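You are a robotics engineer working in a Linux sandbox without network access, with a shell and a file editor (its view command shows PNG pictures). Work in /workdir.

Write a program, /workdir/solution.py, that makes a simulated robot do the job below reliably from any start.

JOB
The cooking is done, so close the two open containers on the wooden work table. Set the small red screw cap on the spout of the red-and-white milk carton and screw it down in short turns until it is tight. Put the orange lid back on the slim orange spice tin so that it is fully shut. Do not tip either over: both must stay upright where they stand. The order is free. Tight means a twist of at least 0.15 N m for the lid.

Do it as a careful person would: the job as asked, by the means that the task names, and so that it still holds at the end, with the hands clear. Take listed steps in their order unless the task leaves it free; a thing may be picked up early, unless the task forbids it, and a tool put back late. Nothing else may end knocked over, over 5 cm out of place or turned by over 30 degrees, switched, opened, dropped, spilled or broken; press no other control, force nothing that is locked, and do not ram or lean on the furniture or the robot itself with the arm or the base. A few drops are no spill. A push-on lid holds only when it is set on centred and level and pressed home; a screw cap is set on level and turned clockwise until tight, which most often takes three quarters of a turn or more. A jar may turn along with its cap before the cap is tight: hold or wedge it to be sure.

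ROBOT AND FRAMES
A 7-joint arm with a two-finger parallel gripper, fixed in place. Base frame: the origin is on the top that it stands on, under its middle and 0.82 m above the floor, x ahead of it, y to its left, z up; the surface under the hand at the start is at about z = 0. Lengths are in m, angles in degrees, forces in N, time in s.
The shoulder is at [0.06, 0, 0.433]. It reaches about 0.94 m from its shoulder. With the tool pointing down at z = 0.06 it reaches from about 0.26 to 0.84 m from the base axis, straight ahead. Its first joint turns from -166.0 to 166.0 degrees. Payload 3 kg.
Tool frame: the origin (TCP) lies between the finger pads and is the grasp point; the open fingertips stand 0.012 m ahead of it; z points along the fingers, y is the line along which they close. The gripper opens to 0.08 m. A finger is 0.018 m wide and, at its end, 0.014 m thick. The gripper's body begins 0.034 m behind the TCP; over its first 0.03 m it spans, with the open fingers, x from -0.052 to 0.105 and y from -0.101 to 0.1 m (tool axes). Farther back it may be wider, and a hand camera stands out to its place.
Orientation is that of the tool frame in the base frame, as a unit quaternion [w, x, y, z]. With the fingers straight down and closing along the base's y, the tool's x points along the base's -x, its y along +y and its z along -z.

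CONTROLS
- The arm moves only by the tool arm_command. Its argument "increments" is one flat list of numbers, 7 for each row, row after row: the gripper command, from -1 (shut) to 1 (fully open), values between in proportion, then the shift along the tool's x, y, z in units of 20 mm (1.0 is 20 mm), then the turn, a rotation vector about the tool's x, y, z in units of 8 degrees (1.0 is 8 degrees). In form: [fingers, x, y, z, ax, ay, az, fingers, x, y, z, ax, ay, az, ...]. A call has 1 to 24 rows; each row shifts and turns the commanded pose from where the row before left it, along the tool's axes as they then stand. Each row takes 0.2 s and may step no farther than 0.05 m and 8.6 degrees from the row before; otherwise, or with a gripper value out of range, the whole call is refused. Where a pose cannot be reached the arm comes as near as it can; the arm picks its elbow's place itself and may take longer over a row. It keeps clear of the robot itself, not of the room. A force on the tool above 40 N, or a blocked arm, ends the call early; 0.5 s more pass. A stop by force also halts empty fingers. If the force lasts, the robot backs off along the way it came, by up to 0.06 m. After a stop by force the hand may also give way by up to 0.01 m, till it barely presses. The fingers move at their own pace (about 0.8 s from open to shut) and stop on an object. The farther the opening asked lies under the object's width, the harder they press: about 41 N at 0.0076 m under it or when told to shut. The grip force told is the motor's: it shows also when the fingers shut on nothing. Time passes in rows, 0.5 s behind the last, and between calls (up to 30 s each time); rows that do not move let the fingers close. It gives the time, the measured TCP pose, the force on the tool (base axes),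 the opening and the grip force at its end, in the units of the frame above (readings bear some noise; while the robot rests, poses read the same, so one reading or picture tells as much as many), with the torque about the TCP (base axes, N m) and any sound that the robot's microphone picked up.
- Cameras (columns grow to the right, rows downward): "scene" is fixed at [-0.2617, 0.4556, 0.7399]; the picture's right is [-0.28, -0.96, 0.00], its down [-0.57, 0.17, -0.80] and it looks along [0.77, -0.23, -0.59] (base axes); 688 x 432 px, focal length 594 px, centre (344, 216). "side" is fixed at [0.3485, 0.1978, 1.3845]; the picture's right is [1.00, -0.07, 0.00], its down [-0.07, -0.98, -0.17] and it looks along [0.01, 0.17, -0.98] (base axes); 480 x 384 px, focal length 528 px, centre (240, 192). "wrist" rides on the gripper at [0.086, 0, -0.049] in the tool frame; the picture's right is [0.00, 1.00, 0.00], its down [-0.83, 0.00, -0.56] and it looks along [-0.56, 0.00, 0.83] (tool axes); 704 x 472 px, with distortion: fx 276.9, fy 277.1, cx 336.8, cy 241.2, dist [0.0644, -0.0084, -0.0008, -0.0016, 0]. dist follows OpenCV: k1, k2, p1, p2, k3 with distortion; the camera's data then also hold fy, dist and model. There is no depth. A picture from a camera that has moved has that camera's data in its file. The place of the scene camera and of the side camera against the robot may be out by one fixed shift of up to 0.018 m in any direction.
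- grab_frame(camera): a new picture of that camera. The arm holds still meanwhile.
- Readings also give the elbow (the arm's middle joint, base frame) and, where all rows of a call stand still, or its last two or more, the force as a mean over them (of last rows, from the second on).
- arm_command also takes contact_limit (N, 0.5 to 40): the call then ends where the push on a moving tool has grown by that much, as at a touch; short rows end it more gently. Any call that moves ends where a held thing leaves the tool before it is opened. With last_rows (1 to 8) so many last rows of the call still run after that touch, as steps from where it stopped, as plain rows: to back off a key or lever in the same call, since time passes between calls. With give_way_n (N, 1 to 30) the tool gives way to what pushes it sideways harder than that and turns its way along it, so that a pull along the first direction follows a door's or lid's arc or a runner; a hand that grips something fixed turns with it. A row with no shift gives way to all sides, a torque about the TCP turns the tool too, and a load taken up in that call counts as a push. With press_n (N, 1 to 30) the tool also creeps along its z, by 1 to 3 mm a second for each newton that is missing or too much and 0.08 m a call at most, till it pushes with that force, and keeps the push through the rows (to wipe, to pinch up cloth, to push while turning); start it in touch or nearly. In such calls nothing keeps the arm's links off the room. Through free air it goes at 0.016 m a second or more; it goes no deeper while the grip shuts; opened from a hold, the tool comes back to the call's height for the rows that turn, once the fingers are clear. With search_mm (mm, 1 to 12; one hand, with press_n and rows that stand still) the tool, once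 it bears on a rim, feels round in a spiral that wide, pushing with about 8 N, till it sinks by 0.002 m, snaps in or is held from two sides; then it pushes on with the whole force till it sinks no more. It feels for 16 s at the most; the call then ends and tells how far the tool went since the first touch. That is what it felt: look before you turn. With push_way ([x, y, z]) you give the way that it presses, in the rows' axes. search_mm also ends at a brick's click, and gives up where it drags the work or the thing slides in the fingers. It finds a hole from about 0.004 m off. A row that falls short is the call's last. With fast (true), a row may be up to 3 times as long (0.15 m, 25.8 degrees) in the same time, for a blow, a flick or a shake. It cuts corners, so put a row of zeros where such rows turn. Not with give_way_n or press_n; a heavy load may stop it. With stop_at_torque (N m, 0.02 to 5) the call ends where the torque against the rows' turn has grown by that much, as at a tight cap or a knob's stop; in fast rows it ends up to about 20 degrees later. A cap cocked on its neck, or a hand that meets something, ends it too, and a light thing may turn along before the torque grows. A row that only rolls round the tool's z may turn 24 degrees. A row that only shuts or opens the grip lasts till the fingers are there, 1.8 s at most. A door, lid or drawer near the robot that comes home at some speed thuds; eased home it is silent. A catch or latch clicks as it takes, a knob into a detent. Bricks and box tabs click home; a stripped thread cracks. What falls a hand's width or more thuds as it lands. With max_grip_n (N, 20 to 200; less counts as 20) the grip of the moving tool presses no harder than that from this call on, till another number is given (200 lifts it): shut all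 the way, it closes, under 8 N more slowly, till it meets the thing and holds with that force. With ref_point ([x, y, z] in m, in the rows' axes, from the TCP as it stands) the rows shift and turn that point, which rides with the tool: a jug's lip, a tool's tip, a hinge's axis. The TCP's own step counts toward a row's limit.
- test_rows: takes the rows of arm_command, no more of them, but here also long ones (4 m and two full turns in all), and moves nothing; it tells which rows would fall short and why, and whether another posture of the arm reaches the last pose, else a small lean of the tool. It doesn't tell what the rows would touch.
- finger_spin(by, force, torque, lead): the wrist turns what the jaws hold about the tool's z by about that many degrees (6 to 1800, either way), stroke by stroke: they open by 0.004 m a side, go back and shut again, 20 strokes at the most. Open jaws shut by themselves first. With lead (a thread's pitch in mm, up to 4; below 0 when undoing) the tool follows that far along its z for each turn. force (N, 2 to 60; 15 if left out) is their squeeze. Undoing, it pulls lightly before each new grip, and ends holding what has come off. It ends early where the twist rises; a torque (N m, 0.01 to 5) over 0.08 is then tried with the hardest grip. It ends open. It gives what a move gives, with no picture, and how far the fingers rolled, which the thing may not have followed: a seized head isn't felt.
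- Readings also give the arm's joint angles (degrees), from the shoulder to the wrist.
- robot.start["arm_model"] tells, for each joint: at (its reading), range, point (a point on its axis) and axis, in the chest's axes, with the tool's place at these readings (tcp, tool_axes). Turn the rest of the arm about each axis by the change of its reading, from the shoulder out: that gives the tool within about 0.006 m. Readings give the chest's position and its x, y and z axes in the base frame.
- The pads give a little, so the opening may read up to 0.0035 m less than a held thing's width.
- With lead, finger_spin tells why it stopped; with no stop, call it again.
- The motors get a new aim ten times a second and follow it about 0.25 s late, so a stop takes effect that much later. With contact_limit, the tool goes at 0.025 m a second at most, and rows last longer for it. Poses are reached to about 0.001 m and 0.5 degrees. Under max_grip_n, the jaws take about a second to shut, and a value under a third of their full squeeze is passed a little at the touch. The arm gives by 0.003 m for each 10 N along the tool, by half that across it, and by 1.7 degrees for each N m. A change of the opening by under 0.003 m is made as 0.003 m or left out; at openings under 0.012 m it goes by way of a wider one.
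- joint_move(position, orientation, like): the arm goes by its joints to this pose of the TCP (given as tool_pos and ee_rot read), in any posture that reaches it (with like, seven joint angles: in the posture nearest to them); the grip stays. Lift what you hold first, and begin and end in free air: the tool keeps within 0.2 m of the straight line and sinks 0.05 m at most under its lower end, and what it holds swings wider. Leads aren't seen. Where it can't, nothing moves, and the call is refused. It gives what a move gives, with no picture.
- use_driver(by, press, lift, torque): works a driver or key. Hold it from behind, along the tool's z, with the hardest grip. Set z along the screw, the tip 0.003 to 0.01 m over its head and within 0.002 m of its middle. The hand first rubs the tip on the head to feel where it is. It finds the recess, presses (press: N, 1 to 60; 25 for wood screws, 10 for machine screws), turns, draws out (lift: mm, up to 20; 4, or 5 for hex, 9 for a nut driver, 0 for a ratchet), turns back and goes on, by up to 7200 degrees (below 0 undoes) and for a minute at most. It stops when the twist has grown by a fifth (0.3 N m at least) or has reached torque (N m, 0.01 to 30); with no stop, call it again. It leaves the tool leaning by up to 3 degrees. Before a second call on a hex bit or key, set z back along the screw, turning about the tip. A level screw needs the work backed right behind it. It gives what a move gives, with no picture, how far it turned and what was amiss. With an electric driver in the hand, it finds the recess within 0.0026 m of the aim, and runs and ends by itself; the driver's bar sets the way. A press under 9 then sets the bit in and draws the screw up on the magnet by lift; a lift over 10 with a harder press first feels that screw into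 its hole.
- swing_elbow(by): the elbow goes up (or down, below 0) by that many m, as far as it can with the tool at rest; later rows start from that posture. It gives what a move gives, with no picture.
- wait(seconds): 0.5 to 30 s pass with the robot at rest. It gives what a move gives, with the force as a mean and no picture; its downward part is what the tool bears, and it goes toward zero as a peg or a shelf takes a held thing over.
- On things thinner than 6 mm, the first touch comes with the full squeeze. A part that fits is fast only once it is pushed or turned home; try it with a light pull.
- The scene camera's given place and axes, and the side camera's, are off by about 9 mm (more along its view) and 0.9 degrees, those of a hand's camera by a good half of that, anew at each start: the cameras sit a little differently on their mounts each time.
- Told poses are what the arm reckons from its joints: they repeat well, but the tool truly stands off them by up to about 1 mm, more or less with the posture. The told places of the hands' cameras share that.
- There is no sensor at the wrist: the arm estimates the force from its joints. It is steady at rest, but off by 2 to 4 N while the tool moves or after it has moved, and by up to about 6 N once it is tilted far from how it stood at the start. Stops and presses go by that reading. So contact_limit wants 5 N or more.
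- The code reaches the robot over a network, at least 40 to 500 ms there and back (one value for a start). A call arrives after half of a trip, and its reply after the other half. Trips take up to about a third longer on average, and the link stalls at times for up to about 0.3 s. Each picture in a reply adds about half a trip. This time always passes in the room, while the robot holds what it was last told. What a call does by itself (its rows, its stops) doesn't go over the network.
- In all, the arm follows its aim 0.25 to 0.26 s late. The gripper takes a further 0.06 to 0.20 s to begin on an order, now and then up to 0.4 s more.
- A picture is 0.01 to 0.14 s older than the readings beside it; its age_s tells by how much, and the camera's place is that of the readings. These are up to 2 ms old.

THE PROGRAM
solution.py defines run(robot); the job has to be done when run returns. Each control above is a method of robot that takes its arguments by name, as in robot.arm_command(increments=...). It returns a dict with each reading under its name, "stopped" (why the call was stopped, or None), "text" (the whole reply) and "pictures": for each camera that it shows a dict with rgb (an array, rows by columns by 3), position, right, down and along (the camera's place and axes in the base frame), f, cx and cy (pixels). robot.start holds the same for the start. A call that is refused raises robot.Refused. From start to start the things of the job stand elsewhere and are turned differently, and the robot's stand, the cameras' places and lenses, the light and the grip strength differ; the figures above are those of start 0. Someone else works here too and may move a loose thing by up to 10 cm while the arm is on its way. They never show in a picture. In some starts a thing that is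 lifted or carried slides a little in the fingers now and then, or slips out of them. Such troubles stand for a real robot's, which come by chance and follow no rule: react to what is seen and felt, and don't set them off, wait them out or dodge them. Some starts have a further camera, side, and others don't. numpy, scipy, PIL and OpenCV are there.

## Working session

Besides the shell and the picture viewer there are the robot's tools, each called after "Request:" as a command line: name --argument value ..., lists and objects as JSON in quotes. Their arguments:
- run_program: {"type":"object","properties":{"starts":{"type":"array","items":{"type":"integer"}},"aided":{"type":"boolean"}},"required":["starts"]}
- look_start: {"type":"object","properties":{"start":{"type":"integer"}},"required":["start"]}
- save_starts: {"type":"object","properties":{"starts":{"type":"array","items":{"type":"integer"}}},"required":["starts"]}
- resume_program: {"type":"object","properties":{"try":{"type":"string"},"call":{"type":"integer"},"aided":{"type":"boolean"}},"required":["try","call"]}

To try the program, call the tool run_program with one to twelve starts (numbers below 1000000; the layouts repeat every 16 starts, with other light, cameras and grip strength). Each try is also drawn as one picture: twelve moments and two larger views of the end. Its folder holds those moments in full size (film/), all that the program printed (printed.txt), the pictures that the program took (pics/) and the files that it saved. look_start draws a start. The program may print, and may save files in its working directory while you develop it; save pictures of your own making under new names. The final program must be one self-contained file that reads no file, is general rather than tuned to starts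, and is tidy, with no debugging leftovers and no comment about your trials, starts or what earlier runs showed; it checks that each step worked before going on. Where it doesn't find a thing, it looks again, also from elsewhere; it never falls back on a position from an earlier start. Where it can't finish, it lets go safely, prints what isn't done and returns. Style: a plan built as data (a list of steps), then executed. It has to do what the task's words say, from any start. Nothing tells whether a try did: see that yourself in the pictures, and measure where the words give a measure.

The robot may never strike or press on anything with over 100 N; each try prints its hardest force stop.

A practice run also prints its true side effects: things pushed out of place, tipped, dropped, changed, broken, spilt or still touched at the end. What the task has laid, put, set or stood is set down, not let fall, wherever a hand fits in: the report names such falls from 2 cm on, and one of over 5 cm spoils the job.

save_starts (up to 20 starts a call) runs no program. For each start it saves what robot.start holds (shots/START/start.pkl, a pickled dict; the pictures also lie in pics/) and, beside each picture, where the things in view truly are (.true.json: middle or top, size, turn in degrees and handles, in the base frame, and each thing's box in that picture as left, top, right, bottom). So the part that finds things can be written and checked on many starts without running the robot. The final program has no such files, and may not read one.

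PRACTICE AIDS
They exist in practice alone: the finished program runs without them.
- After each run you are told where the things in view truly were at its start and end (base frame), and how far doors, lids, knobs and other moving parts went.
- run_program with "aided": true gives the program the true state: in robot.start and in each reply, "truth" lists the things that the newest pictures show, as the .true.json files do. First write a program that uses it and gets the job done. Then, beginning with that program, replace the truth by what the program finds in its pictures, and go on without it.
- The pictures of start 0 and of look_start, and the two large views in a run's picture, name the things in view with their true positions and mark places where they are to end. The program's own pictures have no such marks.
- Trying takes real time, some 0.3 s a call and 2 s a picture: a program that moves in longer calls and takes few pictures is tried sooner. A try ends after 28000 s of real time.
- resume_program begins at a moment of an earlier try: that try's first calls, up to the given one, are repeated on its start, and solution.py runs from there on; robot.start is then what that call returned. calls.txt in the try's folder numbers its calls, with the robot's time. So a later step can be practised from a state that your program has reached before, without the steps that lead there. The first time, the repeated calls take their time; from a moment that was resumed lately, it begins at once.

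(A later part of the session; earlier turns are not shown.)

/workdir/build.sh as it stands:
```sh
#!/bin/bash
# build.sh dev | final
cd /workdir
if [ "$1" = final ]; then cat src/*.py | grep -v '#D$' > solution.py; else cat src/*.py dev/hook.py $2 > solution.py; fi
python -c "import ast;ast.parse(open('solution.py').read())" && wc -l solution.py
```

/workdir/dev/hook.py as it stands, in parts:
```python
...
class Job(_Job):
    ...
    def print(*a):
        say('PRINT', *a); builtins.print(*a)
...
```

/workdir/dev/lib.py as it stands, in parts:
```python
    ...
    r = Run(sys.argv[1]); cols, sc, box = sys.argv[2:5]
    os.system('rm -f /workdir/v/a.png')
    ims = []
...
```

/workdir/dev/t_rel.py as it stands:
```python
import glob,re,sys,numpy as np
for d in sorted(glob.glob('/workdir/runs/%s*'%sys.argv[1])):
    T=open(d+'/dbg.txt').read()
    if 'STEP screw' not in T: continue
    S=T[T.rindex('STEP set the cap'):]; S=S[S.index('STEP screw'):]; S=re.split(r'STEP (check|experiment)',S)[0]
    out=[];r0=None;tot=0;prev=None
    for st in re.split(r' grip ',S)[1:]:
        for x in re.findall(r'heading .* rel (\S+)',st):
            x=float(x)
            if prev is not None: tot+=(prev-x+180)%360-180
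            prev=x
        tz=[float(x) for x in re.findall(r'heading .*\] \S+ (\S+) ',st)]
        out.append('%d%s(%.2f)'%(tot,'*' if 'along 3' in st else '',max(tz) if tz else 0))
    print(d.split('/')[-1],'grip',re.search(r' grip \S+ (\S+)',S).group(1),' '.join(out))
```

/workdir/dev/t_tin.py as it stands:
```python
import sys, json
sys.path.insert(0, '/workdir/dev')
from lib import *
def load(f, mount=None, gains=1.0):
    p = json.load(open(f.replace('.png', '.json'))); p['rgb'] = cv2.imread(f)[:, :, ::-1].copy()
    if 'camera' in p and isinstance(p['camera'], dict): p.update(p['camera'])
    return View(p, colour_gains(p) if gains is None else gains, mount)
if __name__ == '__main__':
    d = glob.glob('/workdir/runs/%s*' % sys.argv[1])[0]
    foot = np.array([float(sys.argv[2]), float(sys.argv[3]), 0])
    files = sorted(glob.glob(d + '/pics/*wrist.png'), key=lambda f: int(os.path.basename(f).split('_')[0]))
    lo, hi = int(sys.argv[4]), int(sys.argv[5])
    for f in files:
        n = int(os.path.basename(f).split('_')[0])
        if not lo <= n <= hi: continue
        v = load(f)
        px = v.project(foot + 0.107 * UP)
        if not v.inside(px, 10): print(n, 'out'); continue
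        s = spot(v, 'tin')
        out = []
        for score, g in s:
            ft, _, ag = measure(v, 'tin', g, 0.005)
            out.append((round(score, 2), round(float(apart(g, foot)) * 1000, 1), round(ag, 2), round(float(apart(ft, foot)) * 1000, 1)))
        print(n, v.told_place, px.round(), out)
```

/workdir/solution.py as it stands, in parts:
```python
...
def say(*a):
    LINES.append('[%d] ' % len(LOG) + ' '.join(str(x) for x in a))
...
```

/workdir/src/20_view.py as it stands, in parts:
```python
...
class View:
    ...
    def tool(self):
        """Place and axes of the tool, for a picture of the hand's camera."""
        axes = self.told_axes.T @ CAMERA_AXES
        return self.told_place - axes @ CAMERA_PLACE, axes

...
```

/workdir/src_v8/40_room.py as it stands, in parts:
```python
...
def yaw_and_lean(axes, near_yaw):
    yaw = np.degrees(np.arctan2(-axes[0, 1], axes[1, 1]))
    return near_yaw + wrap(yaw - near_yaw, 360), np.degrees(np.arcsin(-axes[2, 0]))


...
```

Request:
run_program --starts '[2001,2005,2009,2002,2014,2004]' --aided true

```text
start 2001: the program ran to its end; ended at 360 s after 402 calls; force stops 0; side effects: none; picture: runs/054_start2001/film.png
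truly, at the start (base frame, m): milk carton middle [0.229, 0.286, 0.099], turned 59.0 degrees; cinnamon tin middle [0.535, 0.547, 0.054], turned -53.0 degrees
truly, at the end (base frame, m): milk carton middle [0.226, 0.285, 0.099], turned 59.0 degrees; cinnamon tin middle [0.534, 0.547, 0.054], turned -52.0 degrees; cinnamon tin lid middle [0.534, 0.547, 0.103], turned 119.0 degrees; chocolate box middle [0.689, 0.385, 0.05], turned -127.0 degrees; noodle box middle [0.781, 0.463, 0.06], turned -141.0 degrees; green-banded coffee cup middle [0.574, 0.239, 0.029], turned 165.0 degrees; lid middle [0.226, 0.285, 0.196], turned -163.0 degrees
mode ('cyan', (0.62, 1.0, 1.45), 0, 0)
Both containers are closed.

start 2005: the program ran to its end; ended at 342 s after 415 calls; force stops 0; side effects: none; picture: runs/054_start2005/film.png
truly, at the start (base frame, m): milk carton middle [0.197, 0.322, 0.099], turned -152.0 degrees; cinnamon tin middle [0.602, 0.488, 0.054], turned -18.0 degrees; cinnamon tin lid middle [0.453, 0.481, 0.007], turned 135.0 degrees; lid middle [0.375, 0.262, 0.006], turned 135.0 degrees
truly, at the end (base frame, m): milk carton middle [0.195, 0.32, 0.099], turned -153.0 degrees; cinnamon tin middle [0.601, 0.487, 0.054], turned -19.0 degrees; cinnamon tin lid middle [0.601, 0.487, 0.103], turned 127.0 degrees; chocolate box middle [0.689, 0.385, 0.05], turned -127.0 degrees; noodle box middle [0.781, 0.463, 0.06], turned -141.0 degrees; green-banded coffee cup middle [0.574, 0.239, 0.029], turned 165.0 degrees; brass weight middle [0.845, 0.301, 0.022], turned -135.0 degrees; brass weight middle [0.813, 0.269, 0.018], turned -135.0 degrees; brass weight middle [0.788, 0.244, 0.014], turned -135.0 degrees; brass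 weight middle [0.884, 0.339, 0.03], turned -135.0 degrees; brass weight middle [0.93, 0.385, 0.038], turned -135.0 degrees; glazed bowl middle [0.47, 0.166, 0.025], turned -42.0 degrees
truly, parts that move: left table drawer slides from 0 (shut) to 328 (open) mm: 0 at the start, 0 to 0 on the way, 0 at the end
mode ('warm', (1.35, 1.0, 0.68), 0, 0)
Both containers are closed.

start 2009: the program ran to its end; ended at 544 s after 421 calls; force stops 0; side effects: none; picture: runs/054_start2009/film.png
truly, at the start (base frame, m): milk carton middle [0.421, 0.284, 0.099], turned 86.0 degrees; cinnamon tin middle [0.53, 0.348, 0.054], turned 157.0 degrees; coffee mill wheel middle [0.598, -0.117, 0.183], turned to 0.0 degrees (shut 0.0, open 360.0); glazed bowl middle [0.435, 0.131, 0.025], turned -42.0 degrees; green-banded coffee cup middle [0.538, 0.204, 0.029], turned 165.0 degrees
truly, at the end (base frame, m): milk carton middle [0.421, 0.274, 0.099], turned 85.0 degrees; cinnamon tin middle [0.53, 0.348, 0.054], turned 157.0 degrees; lid middle [0.421, 0.274, 0.196], turned -86.0 degrees; cinnamon tin lid middle [0.53, 0.348, 0.103], turned 137.0 degrees; chocolate box middle [0.654, 0.35, 0.05], turned -127.0 degrees; green-banded coffee cup middle [0.538, 0.204, 0.029], turned 165.0 degrees; noodle box middle [0.746, 0.428, 0.06], turned -141.0 degrees; glazed bowl middle [0.435, 0.131, 0.025], turned -42.0 degrees; brass weight middle [0.753, 0.209, 0.014], turned -135.0 degrees; brass weight middle [0.778, 0.233, 0.018], turned -135.0 degrees; brass weight middle [0.81, 0.265, 0.022], turned -135.0 degrees; brass weight middle [0.849, 0.304, 0.03], turned -135.0 degrees; left table drawer middle [0.429, 0.327, -0.13], slid to 0.0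 (shut 0.0, open 0.328)
truly, parts that move: coffee mill wheel turns from 0 (shut) to 360 (open) degrees: 0 at the start, 0 to 0 on the way, 0 at the end; left table drawer slides from 0 (shut) to 328 (open) mm: 0 at the start, 0 to 0 on the way, 0 at the end
mode ('bright', (1.9, 1.9, 1.9), 0, 0)
Both containers are closed.

start 2002: the program ran to its end; ended at 422 s after 439 calls; force stops 0; side effects: none; picture: runs/054_start2002/film.png
truly, at the start (base frame, m): milk carton middle [0.506, 0.337, 0.099], turned -120.0 degrees; cinnamon tin middle [0.619, 0.479, 0.054], turned 134.0 degrees; glazed bowl middle [0.47, 0.166, 0.025], turned -42.0 degrees; lid middle [0.375, 0.262, 0.006], turned 135.0 degrees; green-banded coffee cup middle [0.574, 0.239, 0.029], turned 165.0 degrees; unshelled almond middle [0.366, 0.082, 0.015], turned -131.0 degrees; unshelled almond middle [0.389, 0.06, 0.015], turned -137.0 degrees; unshelled almond middle [0.418, 0.034, 0.015], turned -135.0 degrees; unshelled almond middle [0.331, 0.048, 0.015], turned -131.0 degrees; coffee mill wheel middle [0.633, -0.082, 0.183], turned to 0.0 degrees (shut 0.0, open 360.0); unshelled almond middle [0.358, 0.024, 0.015], turned -145.0 degrees; cinnamon tin lid middle [0.453, 0.481, 0.007], turned 135.0 degrees; almond basket middle [0.357, 0.025, 0.015], turned -135.0 degrees; chocolate box middle [0.689, 0.385, 0.05], turned -127.0 degrees; unshelled almond middle [0.38, -0.001, 0.015], turned -131.0 degrees
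truly, at the end (base frame, m): milk carton middle [0.502, 0.33, 0.099], turned -120.0 degrees; cinnamon tin middle [0.618, 0.478, 0.054], turned 134.0 degrees; cinnamon tin lid middle [0.618, 0.478, 0.103], turned 126.0 degrees; lid middle [0.502, 0.33, 0.196], turned -72.0 degrees; chocolate box middle [0.689, 0.385, 0.05], turned -127.0 degrees; noodle box middle [0.781, 0.463, 0.06], turned -141.0 degrees; green-banded coffee cup middle [0.574, 0.239, 0.029], turned 165.0 degrees; brass weight middle [0.845, 0.301, 0.022], turned -135.0 degrees; brass weight middle [0.813, 0.269, 0.018], turned -135.0 degrees; brass weight middle [0.884, 0.339, 0.03], turned -135.0 degrees; brass weight middle [0.788, 0.244, 0.014], turned -135.0 degrees; brass weight middle [0.93, 0.385, 0.038], turned -135.0 degrees; glazed bowl middle [0.47, 0.166, 0.025], turned -42.0 degrees
truly, parts that move: coffee mill wheel turns from 0 (shut) to 360 (open) degrees: 0 at the start, 0 to 0 on the way, 0 at the end
mode ('dark', (0.35, 0.35, 0.35), 0, 1.5)
Both containers are closed.

start 2014: the program ran to its end; ended at 451 s after 482 calls; force stops 0; side effects: none; picture: runs/054_start2014/film.png
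truly, at the start (base frame, m): milk carton middle [0.561, 0.489, 0.099], turned 49.0 degrees; cinnamon tin middle [0.531, 0.595, 0.054], turned 88.0 degrees; coffee mill wheel middle [0.633, -0.082, 0.183], turned to 0.0 degrees (shut 0.0, open 360.0); glazed bowl middle [0.47, 0.166, 0.025], turned -42.0 degrees; unshelled almond middle [0.418, 0.034, 0.015], turned -135.0 degrees; green-banded coffee cup middle [0.574, 0.239, 0.029], turned 165.0 degrees; unshelled almond middle [0.389, 0.06, 0.015], turned -137.0 degrees; unshelled almond middle [0.38, -0.001, 0.015], turned -131.0 degrees; unshelled almond middle [0.366, 0.082, 0.015], turned -131.0 degrees; unshelled almond middle [0.358, 0.024, 0.015], turned -145.0 degrees; right balance pan middle [0.845, 0.031, 0.112], slid to -0.0 (shut -0.012, open 0.012); almond basket middle [0.357, 0.025, 0.015], turned -135.0 degrees; unshelled almond middle [0.331, 0.048, 0.015], turned -131.0 degrees; unshelled almond middle [0.348, -0.036, 0.015], turned -143.0 degrees; unshelled almond middle [0.325, -0.009, 0.015], turned -143.0 degrees; unshelled almond middle [0.299, 0.017, 0.015], turned -126.0 degrees
truly, at the end (base frame, m): milk carton middle [0.556, 0.49, 0.099], turned 48.0 degrees; cinnamon tin middle [0.53, 0.593, 0.054], turned 93.0 degrees; lid middle [0.556, 0.49, 0.196], turned -154.0 degrees; cinnamon tin lid middle [0.53, 0.593, 0.103], turned 43.0 degrees; chocolate box middle [0.689, 0.385, 0.05], turned -127.0 degrees; noodle box middle [0.781, 0.463, 0.06], turned -141.0 degrees
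truly, parts that move: coffee mill wheel turns from 0 (shut) to 360 (open) degrees: 0 at the start, 0 to 0 on the way, 0 at the end; right balance pan slides from -12 (shut) to 12 (open) mm: -0 at the start, -0 to -0 on the way, -0 at the end
mode ('blur', (1, 1, 1), 1.3, 1.0)
Could not set the cap on the spout: the carton has been moved
Both containers are closed.

start 2004: the program ran to its end; ended at 475 s after 471 calls; force stops 0; side effects: none; picture: runs/054_start2004/film.png
truly, at the start (base frame, m): milk carton middle [0.188, 0.256, 0.099], turned -81.0 degrees; cinnamon tin middle [0.298, 0.387, 0.054], turned 115.0 degrees; cinnamon tin lid middle [0.417, 0.445, 0.007], turned 135.0 degrees; lid middle [0.339, 0.226, 0.006], turned 135.0 degrees; glazed bowl middle [0.435, 0.131, 0.025], turned -42.0 degrees; green-banded coffee cup middle [0.538, 0.204, 0.029], turned 165.0 degrees; chocolate box middle [0.654, 0.35, 0.05], turned -127.0 degrees
truly, at the end (base frame, m): milk carton middle [0.187, 0.252, 0.099], turned -82.0 degrees; cinnamon tin middle [0.299, 0.387, 0.054], turned 114.0 degrees; cinnamon tin lid middle [0.299, 0.387, 0.103], turned 140.0 degrees; lid middle [0.187, 0.252, 0.196], turned -75.0 degrees; glazed bowl middle [0.435, 0.131, 0.025], turned -42.0 degrees; green-banded coffee cup middle [0.538, 0.204, 0.029], turned 165.0 degrees; chocolate box middle [0.654, 0.35, 0.05], turned -127.0 degrees; unshelled almond middle [0.33, 0.047, 0.015], turned -131.0 degrees
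truly, parts that move: left table drawer slides from 0 (shut) to 328 (open) mm: 0 at the start, 0 to 0 on the way, 0 at the end
mode ('grain', (1, 1, 1), 0, 6.0)
Both containers are closed.
```

```bash
cd /workdir && python dev/t_rel.py 054; grep -E 'PRINT|TRUE|SLID|recognise carton|calibrated' runs/054_start2014/dbg.txt | cut -c1-170 | head -20; for s in 2001 2005 2009 2002 2014 2004; do echo == $s; grep -E "underside|close (tin|carton)" runs/054_start$s/dbg.txt | awk '{printf "%s ", $0 ~ /underside/ ? $3"/"$4"/"$5 : $3":"$(NF-13)} END {print ""}' | cut -c1-400; done
```

```text
054_start2001 grip 31.3 99(59.00) 198(58.00) 269(59.00) 270*(59.00) 270*(59.00) 270*(59.00) 270*(59.00)
054_start2002 grip 28.2 101(-120.00) 200(-120.00) 270(-120.00) 270*(-120.00) 270*(-120.00) 270*(-119.00) 271*(-119.00)
054_start2004 grip 26.3 77(-81.00) 155(-80.00) 233(-80.00) 270(-80.00) 270*(-82.00) 270*(-82.00) 270*(-80.00) 270(-80.00) 271*(-81.00)
054_start2005 grip 21.6 98(-152.00) 198(-153.00) 271(-153.00) 271*(180.00) 270*(-152.00) 271*(178.00) 270*(175.00)
054_start2009 grip 30.4 100(87.00) 202(87.00) 271(86.00) 271*(85.00) 271*(86.00) 271*(86.00) 271*(86.00)
054_start2014 grip 30.3 101(49.00) 200(49.00) 269(48.00) 269*(49.00) 270*(49.00) 269*(49.00) 269*(48.00)
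[0] PRINT mode ('blur', (1, 1, 1), 1.3, 1.0)
[6]    recognise carton 0.8 [0.5546 0.4869 0.0149] 0.82 err [-6.4 -2.1]
[16]    calibrated [-1.51   -1.6719 12.8138] [-0.8708  0.2413  0.134 ] [0.6486 0.1845 0.3439 0.2898 0.5181] [0.5598 0.4885 0.0002] err [-1.2 -0.5]
[24]    recognise carton 1.0 [0.5601 0.4882 0.    ] 0.74 err [-0.9 -0.8]
[32]    recognise carton 0.64 [ 0.557   0.4804 -0.    ] 0.92 err [-4.  -8.6]
[34]    recognise carton 0.43 [ 0.5528  0.4752 -0.    ] 0.77 err [ -8.2 -13.8]
[50]    recognise carton 1.0 [0.5598 0.4887 0.    ] 0.9 err [-1.2 -0.3]
[50] PRINT Could not set the cap on the spout: the carton has been moved
[57]    recognise carton 1.0 [0.56   0.4879 0.    ] 0.74 err [-1.  -1.1]
[59]    recognise carton 1.0 [0.56   0.489  0.0001] 0.92 err [-1.  0.]
[443]    TRUE SLIDE cinnamon tin lid [ 0.7  0.1  8.1 80.7  1.  19.5] -> [ 1.   0.7  8.4 69.7  0.  19.6] z 0.155
[482] PRINT Both containers are closed.
== 2001
carton:0. 0.1929/1.0/0.99 0.193/1.0/0.5 0.1917/0.98/0.51 0.1907/1.0/0.52 0.1898/1.0/0.53 0.1899/1.0/0.51 0.19/1.0/0.51 0.1899/1.0/0.52 0.1898/1.0/0.52 tin:0.5474 0.0948/0.84/0.94 
== 2005
carton:0. 0.1929/0.91/0.95 0.1929/0.95/0.58 0.1917/0.88/0.58 0.1907/1.0/0.54 0.19/0.86/0.52 0.1901/0.93/0.52 0.19/0.81/0.54 0.19/0.83/0.54 0.1899/0.9/0.53 tin:0.4876 0.0952/0.87/0.98 
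== 2009
carton:0. 0.1929/0.9/0.62 0.1931/1.0/0.95 0.192/0.95/0.94 0.1908/1.0/0.92 0.1901/1.0/0.96 0.1899/0.98/0.95 0.19/0.98/0.94 0.1899/1.0/0.93 0.19/1.0/0.96 tin:0.3491 0.0956/0.6/0.55 
== 2002
carton:0.3374 0.1964/0.9/0.59 carton:0.3362 0.1929/0.81/0.63 0.193/0.9/1.0 0.1916/0.9/0.96 0.1906/0.9/0.96 0.1898/0.95/0.92 0.19/0.93/0.96 0.1898/0.95/0.96 0.19/0.93/0.96 0.1898/0.88/1.0 tin:0.4792 0.095/0.77/0.94 
== 2014
carton:0. 0.1973/0.0/0.66 carton:0.4891 0.193/0.88/0.7 0.1935/0.95/0.89 0.1919/0.93/0.94 0.191/1.0/0.93 0.1903/0.95/0.91 0.1901/1.0/0.92 0.1903/1.0/0.93 0.1904/0.95/0.9 0.1902/1.0/0.94 tin:-0. 0.0952/0.51/0.73 
== 2004
carton:0.2557 0.1942/0.79/0.78 0.1934/0.93/0.95 0.192/0.98/0.94 0.1913/0.93/0.92 0.1905/0.95/0.92 0.1899/0.98/0.94 0.1901/0.95/0.93 0.1901/0.95/0.92 0.1901/0.95/0.94 0.1902/0.93/0.92 0.19/0.9/0.97 tin:-0. 0.0958/0.64/0.92 
```

```bash
cd /workdir && cp -r src src_v9 && ./build.sh final && awk 'length>120' solution.py | wc -l && grep -c "say(\|truth\|#D" solution.py; python -m pyflakes solution.py 2>&1 | head; md5sum solution.py
```

```text
1464 solution.py
0
0
python3.13: No module named pyflakes
94353b3ae42db90981e5f0b9545e99ca  solution.py
```

Request:
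run_program --starts '[264,281,298,315,332,349,366,383]'

```text
start 264: the program ran to its end; ended at 330 s after 358 calls; force stops 0; side effects: none; picture: runs/055_start264/film.png
truly, at the start (base frame, m): milk carton middle [0.211, 0.299, 0.099], turned -161.0 degrees; cinnamon tin middle [0.535, 0.544, 0.054], turned 160.0 degrees; cinnamon tin lid middle [0.453, 0.481, 0.007], turned 135.0 degrees; lid middle [0.375, 0.262, 0.006], turned 135.0 degrees; green-banded coffee cup middle [0.574, 0.239, 0.029], turned 165.0 degrees; glazed bowl middle [0.47, 0.166, 0.025], turned -42.0 degrees; chocolate box middle [0.689, 0.385, 0.05], turned -127.0 degrees
truly, at the end (base frame, m): milk carton middle [0.214, 0.298, 0.099], turned -161.0 degrees; cinnamon tin middle [0.534, 0.543, 0.054], turned 160.0 degrees; cinnamon tin lid middle [0.534, 0.543, 0.103], turned 134.0 degrees; chocolate box middle [0.689, 0.385, 0.05], turned -127.0 degrees; noodle box middle [0.781, 0.463, 0.06], turned -141.0 degrees; green-banded coffee cup middle [0.574, 0.239, 0.029], turned 165.0 degrees; lid middle [0.214, 0.298, 0.196], turned 165.0 degrees
truly, parts that move: left table drawer slides from 0 (shut) to 328 (open) mm: 0 at the start, 0 to 0 on the way, 0 at the end
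Both containers are closed.

start 281: the program ran to its end; ended at 365 s after 417 calls; force stops 0; side effects: none; picture: runs/055_start281/film.png
truly, at the start (base frame, m): milk carton middle [0.421, 0.284, 0.099], turned 86.0 degrees; cinnamon tin middle [0.53, 0.348, 0.054], turned 157.0 degrees; cinnamon tin lid middle [0.417, 0.445, 0.007], turned 135.0 degrees; lid middle [0.339, 0.226, 0.006], turned 135.0 degrees; chocolate box middle [0.654, 0.35, 0.05], turned -127.0 degrees; green-banded coffee cup middle [0.538, 0.204, 0.029], turned 165.0 degrees; glazed bowl middle [0.435, 0.131, 0.025], turned -42.0 degrees
truly, at the end (base frame, m): milk carton middle [0.42, 0.282, 0.099], turned 84.0 degrees; cinnamon tin middle [0.53, 0.348, 0.054], turned 157.0 degrees; lid middle [0.42, 0.282, 0.196], turned -91.0 degrees; cinnamon tin lid middle [0.53, 0.348, 0.103], turned 82.0 degrees; chocolate box middle [0.654, 0.35, 0.05], turned -127.0 degrees; green-banded coffee cup middle [0.538, 0.204, 0.029], turned 165.0 degrees; noodle box middle [0.746, 0.428, 0.06], turned -141.0 degrees; glazed bowl middle [0.435, 0.131, 0.025], turned -42.0 degrees; brass weight middle [0.753, 0.209, 0.014], turned -135.0 degrees; brass weight middle [0.778, 0.233, 0.018], turned -135.0 degrees; brass weight middle [0.81, 0.265, 0.022], turned -135.0 degrees; brass weight middle [0.849, 0.304, 0.03], turned -135.0 degrees
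Both containers are closed.

start 298: the program ran to its end; ended at 1956 s after 1715 calls; force stops 0; side effects: none; picture: runs/055_start298/film.png
truly, at the start (base frame, m): milk carton middle [0.334, 0.202, 0.099], turned 4.0 degrees; cinnamon tin middle [0.615, 0.515, 0.054], turned -111.0 degrees; coffee mill wheel middle [0.669, -0.047, 0.183], turned to 0.0 degrees (shut 0.0, open 360.0); unshelled almond middle [0.416, 0.034, 0.015], turned -131.0 degrees; unshelled almond middle [0.453, 0.069, 0.015], turned -135.0 degrees; unshelled almond middle [0.393, 0.059, 0.015], turned -145.0 degrees; unshelled almond middle [0.425, 0.095, 0.015], turned -137.0 degrees; unshelled almond middle [0.384, -0.001, 0.015], turned -143.0 degrees; unshelled almond middle [0.36, 0.026, 0.015], turned -143.0 degrees; unshelled almond middle [0.367, 0.083, 0.015], turned -131.0 degrees; almond basket middle [0.392, 0.06, 0.015], turned -135.0 degrees; unshelled almond middle [0.401, 0.117, 0.015], turned -131.0 degrees; unshelled almond middle [0.335, 0.052, 0.015], turned -126.0 degrees; almond cracker lever middle [0.563, -0.309, 0.231], turned to -0.0 degrees (shut 0.0, open 80.0); glazed bowl middle [0.506, 0.202, 0.025], turned -42.0 degrees; small clay dish middle [0.262, -0.035, 0.015], turned 135.0 degrees
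truly, at the end (base frame, m): milk carton middle [0.334, 0.198, 0.099], turned 2.0 degrees; cinnamon tin middle [0.612, 0.509, 0.054], turned -113.0 degrees; cinnamon tin lid middle [0.612, 0.509, 0.103], turned 146.0 degrees; chocolate box middle [0.725, 0.421, 0.05], turned -127.0 degrees; noodle box middle [0.817, 0.499, 0.06], turned -141.0 degrees; green-banded coffee cup middle [0.609, 0.275, 0.029], turned 165.0 degrees; brass weight middle [0.849, 0.304, 0.018], turned -135.0 degrees; brass weight middle [0.88, 0.336, 0.022], turned -135.0 degrees; brass weight middle [0.824, 0.279, 0.014], turned -135.0 degrees; glazed bowl middle [0.506, 0.202, 0.025], turned -42.0 degrees; brass weight middle [0.919, 0.375, 0.03], turned -135.0 degrees; lid middle [0.334, 0.198, 0.196], turned -149.0 degrees
truly, parts that move: coffee mill wheel turns from 0 (shut) to 360 (open) degrees: 0 at the start, 0 to 0 on the way, 0 at the end; almond cracker lever turns from 0 (shut) to 80 (open) degrees: -0 at the start, -0 to -0 on the way, -0 at the end
Could not press the lid home: the lid does not snap on
Could not press the lid home: the lid does not snap on
Could not press the lid home: the lid does not snap on
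Could not press the lid home: the lid does not snap on
Could not see that the lid sits squarely: the lid stays askew
Could not press the lid home: the lid does not snap on
Could not see that the lid sits squarely: the lid stays askew
Could not press the lid home: the lid does not snap on
Not done: press the lid home; check the lid

start 315: the program ran to its end; ended at 579 s after 476 calls; force stops 0; side effects: none; picture: runs/055_start315/film.png
truly, at the start (base frame, m): milk carton middle [0.385, 0.484, 0.099], turned -102.0 degrees; cinnamon tin middle [0.467, 0.427, 0.054], turned 126.0 degrees; lid middle [0.41, 0.297, 0.006], turned 135.0 degrees
truly, at the end (base frame, m): milk carton middle [0.382, 0.482, 0.099], turned -103.0 degrees; cinnamon tin middle [0.465, 0.426, 0.054], turned 123.0 degrees; lid middle [0.382, 0.482, 0.196], turned -143.0 degrees; cinnamon tin lid middle [0.465, 0.426, 0.103], turned 103.0 degrees; green-banded coffee cup middle [0.609, 0.275, 0.029], turned 165.0 degrees; glazed bowl middle [0.506, 0.202, 0.025], turned -42.0 degrees; chocolate box middle [0.725, 0.421, 0.05], turned -127.0 degrees; unshelled almond middle [0.401, 0.117, 0.015], turned -131.0 degrees; left table drawer middle [0.499, 0.398, -0.13], slid to 0.0 (shut 0.0, open 0.328); noodle box middle [0.817, 0.499, 0.06], turned -141.0 degrees; unshelled almond middle [0.425, 0.095, 0.015], turned -137.0 degrees
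truly, parts that move: left table drawer slides from 0 (shut) to 328 (open) mm: 0 at the start, 0 to 0 on the way, 0 at the end
Both containers are closed.

start 332: the program ran to its end; ended at 484 s after 459 calls; force stops 0; side effects: none; picture: runs/055_start332/film.png
truly, at the start (base frame, m): milk carton middle [0.372, 0.416, 0.099], turned 138.0 degrees; cinnamon tin middle [0.504, 0.651, 0.054], turned -53.0 degrees
truly, at the end (base frame, m): milk carton middle [0.371, 0.411, 0.099], turned 138.0 degrees; cinnamon tin middle [0.504, 0.651, 0.054], turned -53.0 degrees; cinnamon tin lid middle [0.504, 0.651, 0.103], turned -22.0 degrees; lid middle [0.371, 0.411, 0.196], turned -145.0 degrees; chocolate box middle [0.725, 0.421, 0.05], turned -127.0 degrees; noodle box middle [0.817, 0.499, 0.06], turned -141.0 degrees
Both containers are closed.

start 349: the program ran to its end; ended at 417 s after 430 calls; force stops 0; side effects: none; picture: runs/055_start349/film.png
truly, at the start (base frame, m): milk carton middle [0.314, 0.373, 0.099], turned -85.0 degrees; cinnamon tin middle [0.458, 0.432, 0.054], turned 161.0 degrees
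truly, at the end (base frame, m): milk carton middle [0.316, 0.375, 0.099], turned -85.0 degrees; cinnamon tin middle [0.457, 0.432, 0.054], turned 160.0 degrees; lid middle [0.316, 0.375, 0.196], turned 166.0 degrees; cinnamon tin lid middle [0.457, 0.432, 0.103], turned 70.0 degrees; green-banded coffee cup middle [0.609, 0.275, 0.029], turned 165.0 degrees; glazed bowl middle [0.506, 0.202, 0.025], turned -42.0 degrees; chocolate box middle [0.725, 0.421, 0.05], turned -127.0 degrees; unshelled almond middle [0.401, 0.117, 0.015], turned -131.0 degrees; left table drawer middle [0.499, 0.398, -0.13], slid to 0.0 (shut 0.0, open 0.328); noodle box middle [0.817, 0.499, 0.06], turned -141.0 degrees; unshelled almond middle [0.425, 0.095, 0.015], turned -137.0 degrees
truly, parts that move: left table drawer slides from 0 (shut) to 328 (open) mm: 0 at the start, 0 to 0 on the way, 0 at the end
Both containers are closed.

start 366: the program ran to its end; ended at 400 s after 456 calls; force stops 0; side effects: none; picture: runs/055_start366/film.png
truly, at the start (base frame, m): milk carton middle [0.561, 0.489, 0.099], turned 49.0 degrees; cinnamon tin middle [0.531, 0.595, 0.054], turned 88.0 degrees
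truly, at the end (base frame, m): milk carton middle [0.56, 0.484, 0.099], turned 48.0 degrees; cinnamon tin middle [0.531, 0.595, 0.054], turned 88.0 degrees; lid middle [0.56, 0.484, 0.196], turned -153.0 degrees; cinnamon tin lid middle [0.531, 0.595, 0.103], turned 54.0 degrees; chocolate box middle [0.689, 0.385, 0.05], turned -127.0 degrees; noodle box middle [0.781, 0.463, 0.06], turned -141.0 degrees
truly, parts that move: left table drawer slides from 0 (shut) to 328 (open) mm: 0 at the start, 0 to 0 on the way, 0 at the end
Both containers are closed.

start 383: the program ran to its end; ended at 536 s after 442 calls; force stops 0; side effects: none; picture: runs/055_start383/film.png
truly, at the start (base frame, m): milk carton middle [0.317, 0.233, 0.099], turned -46.0 degrees; cinnamon tin middle [0.587, 0.511, 0.054], turned -31.0 degrees; coffee mill wheel middle [0.633, -0.082, 0.183], turned to 0.0 degrees (shut 0.0, open 360.0); almond cracker lever middle [0.528, -0.344, 0.231], turned to -0.0 degrees (shut 0.0, open 80.0); unshelled almond middle [0.418, 0.034, 0.015], turned -135.0 degrees; unshelled almond middle [0.38, -0.001, 0.015], turned -131.0 degrees; unshelled almond middle [0.389, 0.06, 0.015], turned -137.0 degrees; unshelled almond middle [0.358, 0.024, 0.015], turned -145.0 degrees; glazed bowl middle [0.47, 0.166, 0.025], turned -42.0 degrees; unshelled almond middle [0.366, 0.082, 0.015], turned -131.0 degrees; unshelled almond middle [0.348, -0.036, 0.015], turned -143.0 degrees; almond basket middle [0.357, 0.025, 0.015], turned -135.0 degrees; empty cocoa tin middle [0.699, -0.191, 0.789], turned -138.0 degrees
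truly, at the end (base frame, m): milk carton middle [0.316, 0.229, 0.099], turned -46.0 degrees; cinnamon tin middle [0.586, 0.51, 0.054], turned -30.0 degrees; cinnamon tin lid middle [0.586, 0.51, 0.103], turned 135.0 degrees; chocolate box middle [0.689, 0.385, 0.05], turned -127.0 degrees; noodle box middle [0.781, 0.463, 0.06], turned -141.0 degrees; green-banded coffee cup middle [0.574, 0.239, 0.029], turned 165.0 degrees; brass weight middle [0.845, 0.301, 0.022], turned -135.0 degrees; brass weight middle [0.813, 0.269, 0.018], turned -135.0 degrees; brass weight middle [0.884, 0.339, 0.03], turned -135.0 degrees; brass weight middle [0.788, 0.244, 0.014], turned -135.0 degrees
truly, parts that move: coffee mill wheel turns from 0 (shut) to 360 (open) degrees: 0 at the start, 0 to 0 on the way, 0 at the end; almond cracker lever turns from 0 (shut) to 80 (open) degrees: -0 at the start, -0 to -0 on the way, -0 at the end; left table drawer slides from 0 (shut) to 328 (open) mm: 0 at the start, 0 to 0 on the way, 0 at the end
Could not pick up the cap: there is no room for the hand at the cap
Could not pick up the cap: there is no room for the hand at the cap
Could not pick up the cap: there is no room for the hand at the cap
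Could not pick up the cap: there is no room for the hand at the cap
Both containers are closed.
```

```bash
cd /workdir && sed -n 75,175p src/50_arm.py; sed -n 1,12p runs/055_start298/calls.txt; awk 'NR>=395 && NR<=450' runs/055_start298/calls.txt | tr '\n' ';'
```

```text
    def take_posture(self):
        """With the tool at rest, bring the arm into the posture that the plans take it to have."""
        stops, joints = self.build.follow([self.pose]), np.array(self.reading["joint angles"])
        if stops and np.abs(stops[0] - joints).max() > 3.0:
            x, y, z, w = Rotation.from_matrix(self.axes).as_quat().tolist()
            say("   posture from", joints, "to", stops[0].round(1), self.pose, self.reading["t"]) #D
            self.reading = self.robot.joint_move(position=self.pose[:3].tolist(), orientation=[w, x, y, z],
                                                 like=stops[0].tolist())
            self.look()
            say("   posture now", self.reading["joint angles"], self.seen, self.reading["t"], self.reading["stopped"]) #D

    def travel(self, goal):
        """Go up, across and down to a pose."""
        if self.pose[2] < TRAVEL - 0.003:
            self.go(at_height(self.pose, TRAVEL), 0.025)
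        way = [self.pose, at_height(goal, max(goal[2], TRAVEL))]
        if not self.build.follow(way):
            way[1:1] = [pose + toward_middle(pose) for pose in way]
        for pose in way[1:]:
            self.go(pose)
        self.take_posture()
        if goal[2] < TRAVEL:
            self.go(goal, 0.025)

    def joints_at(self, goal, *further):
        """The joints after travelling to a pose and at further ones; None where out of reach."""
        stops = self.build.follow([at_height(goal, max(goal[2], TRAVEL)), goal, *further])
        return stops and stops[1:]

    def within_reach(self, *poses):
        """Poses to look from, shifted together as far as it takes to reach them; None if that does not help."""
        for by in (0.0, 0.02, 0.04, 0.06, 0.08):
            shifted = [pose + by * unit(toward_middle(poses[0])) for pose in poses]
            if self.joints_at(*shifted):
                return shifted
        return None

    def settle(self, goal):
        """Come to a pose nearby as exactly as the arm can, and take the force there for no push."""
        for _ in range(3):
            self.go(goal, 0.01, rests=2)
            self.look()
            if apart(self.seen, goal) < 0.0007:
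                break
            self.pose = np.r_[0.4 * goal[:2] + 0.6 * self.seen[:2], self.pose[2:]]
        self.unloaded += self.push()

    def push(self):
        return self.reading.get("mean force", self.reading["wrist_force"])[2] - self.unloaded

    def lower(self, by):
        """Go straight down slowly, or till something is touched."""
        self.send(line(self.pose, raised(self.pose, -by), 0.0007), contact_limit=TOUCH)
        return self.look()

    def bear(self, force, goal):
        """Turn and shift sideways to a pose, going down or up so as to push with a force."""
        missing = force - self.push()
        depth = GIVE * np.clip(missing, -12.0, 7.0) * (abs(missing) > 1.5)
        self.go(at_height(goal, self.pose[2] - depth), angle=5.0, rests=2)
        return self.look()

    def press(self, force, goal):
        """Bring the push up or down to a force."""
        for _ in range(8):
            view = self.bear(force, goal)
            if abs(force - self.push()) < 2.5:
                break
        return view

    def grip(self, opening):
        self.opening = opening
        self.send([self.pose], max_grip_n=200)
        return self.reading["gripper_width"]
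1 0.2 s grab_frame
2 0.7 s grab_frame
3 3.3 s arm_command
4 4.5 s joint_move
5 4.8 s grab_frame
6 5.2 s grab_frame
7 7.1 s arm_command
8 7.4 s grab_frame
9 10.3 s arm_command
10 10.6 s grab_frame
11 14.0 s arm_command
12 14.3 s grab_frame
395 461.9 s grab_frame;396 463.4 s arm_command;397 463.7 s grab_frame;398 465.3 s arm_command;399 465.6 s grab_frame;400 467.2 s arm_command;401 467.5 s grab_frame;402 469.0 s arm_command;403 469.4 s grab_frame;404 470.9 s arm_command;405 471.2 s grab_frame;406 472.8 s arm_command;407 473.1 s grab_frame;408 474.7 s arm_command;409 475.0 s grab_frame;410 476.1 s arm_command;411 477.1 s arm_command;412 478.5 s arm_command;413 478.9 s grab_frame;414 480.4 s arm_command;415 480.7 s grab_frame;416 482.3 s arm_command;417 482.6 s grab_frame;418 484.1 s arm_command;419 484.4 s grab_frame;420 486.1 s arm_command;421 486.4 s grab_frame;422 487.9 s arm_command;423 488.2 s grab_frame;424 489.8 s arm_command;425 490.1 s grab_frame;426 491.6 s arm_command;427 491.9 s grab_frame;428 493.5 s arm_command;429 493.8 s grab_frame;430 495.4 s arm_command;431 495.7 s grab_frame;432 497.2 s arm_command;433 497.5 s grab_frame;434 498.8 s arm_command;435 500.1 s arm_command;436 501.5 s arm_command;437 501.8 s grab_frame;438 503.4 s arm_command;439 503.6 s grab_frame;440 505.2 s arm_command;441 505.5 s grab_frame;442 507.1 s arm_command;443 507.4 s grab_frame;444 508.9 s arm_command;445 509.3 s grab_frame;446 510.8 s arm_command;447 511.1 s grab_frame;448 512.7 s arm_command;449 513.0 s grab_frame;450 514.6 s arm_command;
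```

View /workdir/runs/055_start383/film.png

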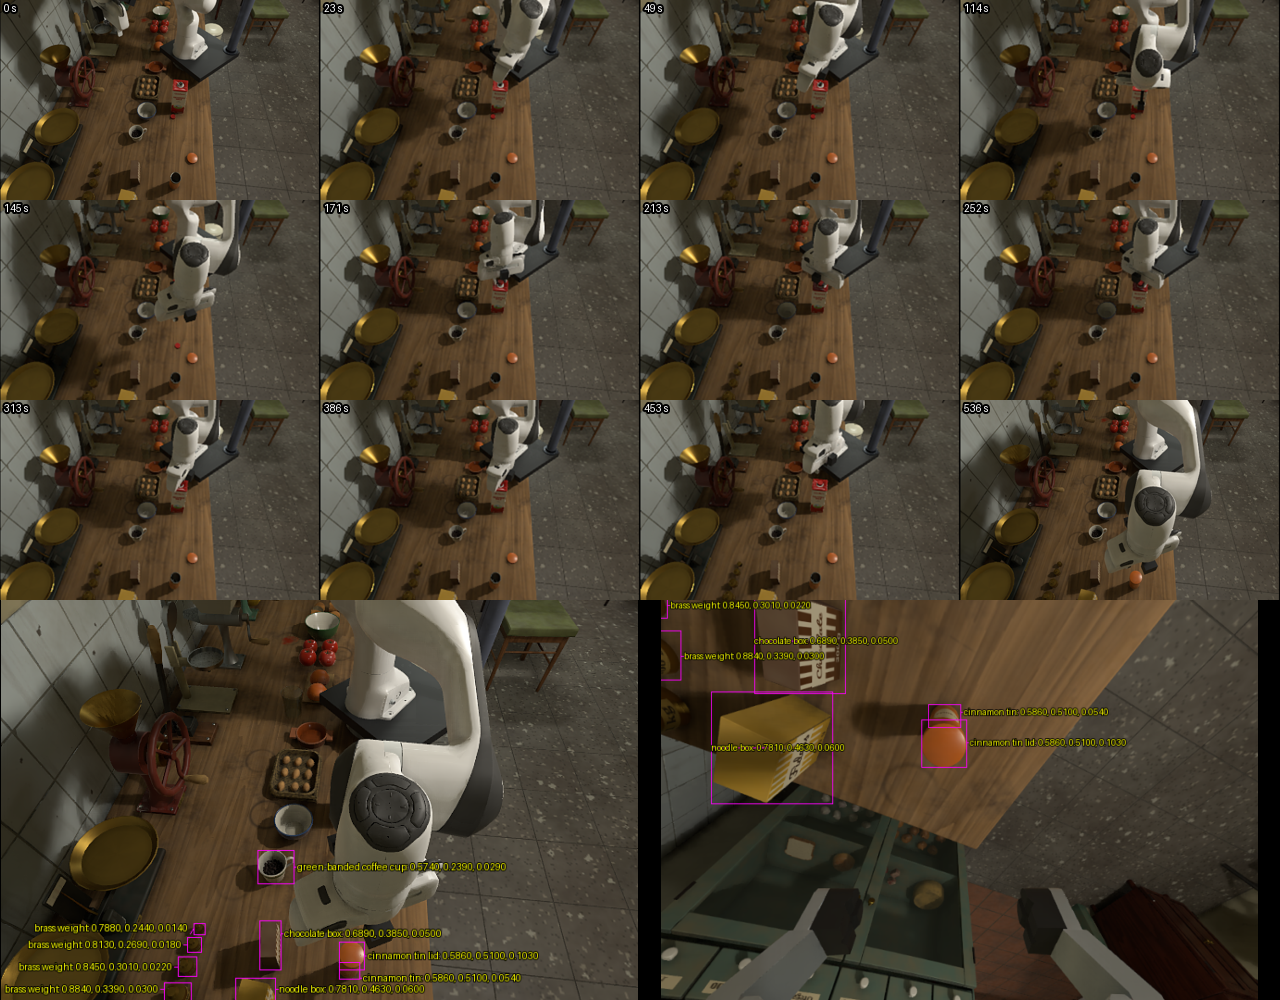

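```bash
cd /workdir && cat > /tmp/e.py <<'EOF'
import sys
sys.path.insert(0, '/workdir/dev')
from t_tin import *
d='/workdir/runs/055_start298/'
files = sorted(glob.glob(d + 'pics/*wrist.png'), key=lambda f: int(os.path.basename(f).split('_')[0]))
for f in files:
    n=int(os.path.basename(f).split('_')[0])
    if 340<n<450:
        v=load(f); p,a=v.tool(); print(n,p.round(4),np.round(yaw_and_lean(a,0),1),end=' | ')
EOF
python /tmp/e.py; echo; awk 'NR>=345 && NR<=395' runs/055_start298/calls.txt | tr '\n' ';'; grep -n "sounds" src/*.py; sed -n '/def pick_up/,/def follow_hold/p;/def bring_into_open/,/def pick_up/p' src/60_job.py | head -120
```

```text
343 [0.3343 0.1973 0.2232] [106.4  -0. ] | 345 [0.3343 0.1969 0.2077] [106.4  -0. ] | 347 [0.334  0.1981 0.2075] [106.4  -0. ] | 350 [0.3341 0.1981 0.2074] [106.3   0. ] | 352 [0.3346 0.1983 0.2075] [106.3   0. ] | 354 [0.3351 0.1983 0.2073] [106.3   0.1] | 356 [0.3345 0.1979 0.2073] [106.4   0.2] | 359 [0.3346 0.1984 0.2074] [106.5   0.1] | 361 [0.3352 0.2    0.2074] [99.6  0.2] | 363 [0.3356 0.1973 0.2074] [92.6  0.1] | 365 [0.333  0.1969 0.2075] [85.8 -0. ] | 367 [0.3332 0.1974 0.2076] [84.8 -0.1] | 369 [0.3327 0.197  0.2075] [84.7  0. ] | 371 [0.333  0.197  0.2074] [84.7 -0.1] | 373 [0.3338 0.1977 0.2075] [106.8   0.1] | 376 [0.3338 0.1982 0.2228] [107.1  -0.1] | 377 [0.3338 0.1983 0.2228] [107.1  -0.1] | 382 [0.5872 0.528  0.3005] [105.2  -9.9] | 383 [0.5871 0.5281 0.3004] [105.3  -9.9] | 385 [0.6255 0.5383 0.3003] [105.2  -9.9] | 387 [0.6352 0.4997 0.3   ] [105.2  -9.9] | 390 [0.4631 0.5271 0.3004] [106.6 -10. ] | 391 [0.4631 0.527  0.3003] [106.6 -10. ] | 393 [0.5012 0.5386 0.3003] [106.7 -10. ] | 395 [0.5131 0.5003 0.3002] [106.6 -10. ] | 397 [0.4881 0.5141 0.27  ] [54.1  0.2] | 400 [0.488  0.5142 0.1331] [54.1  0.2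] | 402 [0.4882 0.5156 0.0732] [54.2  0.2] | 404 [0.4882 0.5163 0.0357] [54.1  0.2] | 406 [0.4882 0.5159 0.0135] [54.1  0.2] | 408 [0.4882 0.5159 0.0133] [54.2  0.2] | 410 [0.4883 0.5154 0.2701] [54.2  0.2] | 412 [0.6146 0.5138 0.2695] [70.1  0. ] | 414 [0.6141 0.5156 0.1601] [70.1  0.4] | 416 [0.6149 0.5154 0.126 ] [70.1  0.4] | 419 [0.6149 0.5155 0.126 ] [70.1  0.4] | 421 [0.6143 0.5144 0.1257] [70.1  0.4] | 425 [0.6145 0.5145 0.1171] [70.1  0.4] | 427 [0.6147 0.5148 0.1104] [70.1  0.4] | 430 [0.6149 0.515  0.1104] [70.1  0.4] | 432 [0.6155 0.5151 0.1103] [70.1  0.5] | 434 [0.615  0.515  0.1102] [70.1  0.6] | 436 [0.6149 0.5149 0.109 ] [70.1  0.7] | 438 [0.615  0.5148 0.1073] [70.2  0.7] | 440 [0.6152 0.5149 0.1073] [70.1  0.7] | 443 [0.6152 0.5152 0.1073] [70.1  0.7] | 445 [0.6155 0.516  0.1075] [70.1  0.8] | 447 [0.615  0.515  0.1071] [70.1  0.9] | 449 [0.6146 0.5142 0.1074] [70.1  0. ] | 
345 403.7 s arm_command;346 404.0 s grab_frame;347 405.3 s arm_command;348 405.6 s grab_frame;349 408.6 s arm_command;350 409.7 s joint_move;351 410.0 s grab_frame;352 410.4 s grab_frame;353 411.8 s arm_command;354 412.1 s grab_frame;355 413.4 s arm_command;356 413.8 s grab_frame;357 417.5 s arm_command;358 417.8 s grab_frame;359 420.2 s arm_command;360 420.5 s grab_frame;361 422.4 s arm_command;362 422.7 s grab_frame;363 424.1 s arm_command;364 424.4 s grab_frame;365 426.6 s arm_command;366 426.9 s grab_frame;367 429.2 s arm_command;368 429.6 s grab_frame;369 433.1 s arm_command;370 433.4 s grab_frame;371 435.3 s arm_command;372 435.6 s grab_frame;373 438.1 s arm_command;374 438.5 s grab_frame;375 440.7 s arm_command;376 441.0 s grab_frame;377 442.6 s arm_command;378 442.9 s grab_frame;379 444.5 s arm_command;380 444.8 s grab_frame;381 447.1 s arm_command;382 448.1 s arm_command;383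 449.3 s arm_command;384 449.6 s grab_frame;385 453.0 s arm_command;386 453.3 s grab_frame;387 454.5 s arm_command;388 455.9 s arm_command;389 456.3 s grab_frame;390 457.9 s arm_command;391 458.1 s grab_frame;392 459.7 s arm_command;393 460.0 s grab_frame;394 461.6 s arm_command;395 461.9 s grab_frame;src/50_arm.py:35:        self.opening, self.mount, self.unloaded, self.sounds = 0.08, np.zeros(6), 0.0, []
src/50_arm.py:42:        self.sounds.append(str(reply.get("heard", "")))
src/50_arm.py:62:            self.sounds.append(str(self.reading.get("heard", "")))
src/60_job.py:633:            if any("snap" in sound for sound in arm.sounds):
    def bring_into_open(self, kind):
        """Where its surroundings would force a slanted, shallow grip on a part, move it away from them."""
        merit, ideal, _ = self.best_hold(kind, lambda hold: self.yaw_at_container(kind, hold))
        if ideal is None:
            raise Trouble(f"there is no room for the hand at the {CLOSURES[kind].container}")
        if self.best_hold(kind, lambda hold: self.yaw_for_carrying(kind, hold))[0] < 0.85 * merit:
            self.move_part(kind, lambda place: self.yaw_on_table(kind, ideal, place)[0])

    def pick_up(self, kind):
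    def pick_up(self, kind):
        _, hold, yaw = self.best_hold(kind, lambda hold: self.yaw_for_carrying(kind, hold))
        if hold is None:
            raise Trouble(f"there is no room for the hand at the {kind}")
        self.seize(kind, hold, yaw)
        self.stage[kind] = Stage.HELD
        del self.table.feet[kind]
        self.arm.go(at_height(self.arm.pose, TRAVEL), 0.02)
        self.follow_hold(self.arm.look(), kind)

    def follow_hold(self, view, kind):
```

```bash
cd /workdir && cat > /tmp/f.py <<'EOF'
import sys
sys.path.insert(0, '/workdir/dev')
from t_tin import *
d='/workdir/runs/055_start298/'
files = [f for f in sorted(glob.glob(d + 'pics/*wrist.png'), key=lambda f: int(os.path.basename(f).split('_')[0])) if '000_' not in f]
calls=[l.split() for l in open(d+'calls.txt')]
grabs=[c for c in calls if c[3]=='grab_frame']
print(len(files),len(grabs))
ims=[]
for f,c in zip(files,grabs):
    n=int(os.path.basename(f).split('_')[0])
    if 412<n<450:
        v=load(f); p,a=v.tool(); print(n,c[:2],p.round(4))
        if n in (414,421,425,427,432,434,436,438):
            im=cv2.imread(f)[200:472,190:490]; cv2.putText(im,str(n),(3,14),0,0.5,(0,255,0),1); ims.append(im)
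cv2.imwrite('/workdir/v/a.png',np.vstack([np.hstack(ims[:4]),np.hstack(ims[4:])]))
EOF
python /tmp/f.py; grep -h HEARD runs/*/dbg.txt | sed 's/^\[[0-9]*\] *//; s/[0-9.]\+/N/g' | sort | uniq -c | sort -rn | head; for d in runs/0[345]*; do [ -f $d/dbg.txt ] && echo -n "$(grep -c 'HEARD.*snap' $d/dbg.txt)"; done
```

```text
717 718
414 ['374', '438.5'] [0.6141 0.5156 0.1601]
416 ['376', '441.0'] [0.6149 0.5154 0.126 ]
419 ['378', '442.9'] [0.6149 0.5155 0.126 ]
421 ['380', '444.8'] [0.6143 0.5144 0.1257]
425 ['384', '449.6'] [0.6145 0.5145 0.1171]
427 ['386', '453.3'] [0.6147 0.5148 0.1104]
430 ['389', '456.3'] [0.6149 0.515  0.1104]
432 ['391', '458.1'] [0.6155 0.5151 0.1103]
434 ['393', '460.0'] [0.615  0.515  0.1102]
436 ['395', '461.9'] [0.6149 0.5149 0.109 ]
438 ['397', '463.7'] [0.615  0.5148 0.1073]
440 ['399', '465.6'] [0.6152 0.5149 0.1073]
443 ['401', '467.5'] [0.6152 0.5152 0.1073]
445 ['403', '469.4'] [0.6155 0.516  0.1075]
447 ['405', '471.2'] [0.615  0.515  0.1071]
449 ['407', '473.1'] [0.6146 0.5142 0.1074]
    108 HEARD snap
     46 HEARD thud
      3 HEARD thud, thud
1111111111110111111111101001100110101101111111111111111110000001111111111111111111111
```

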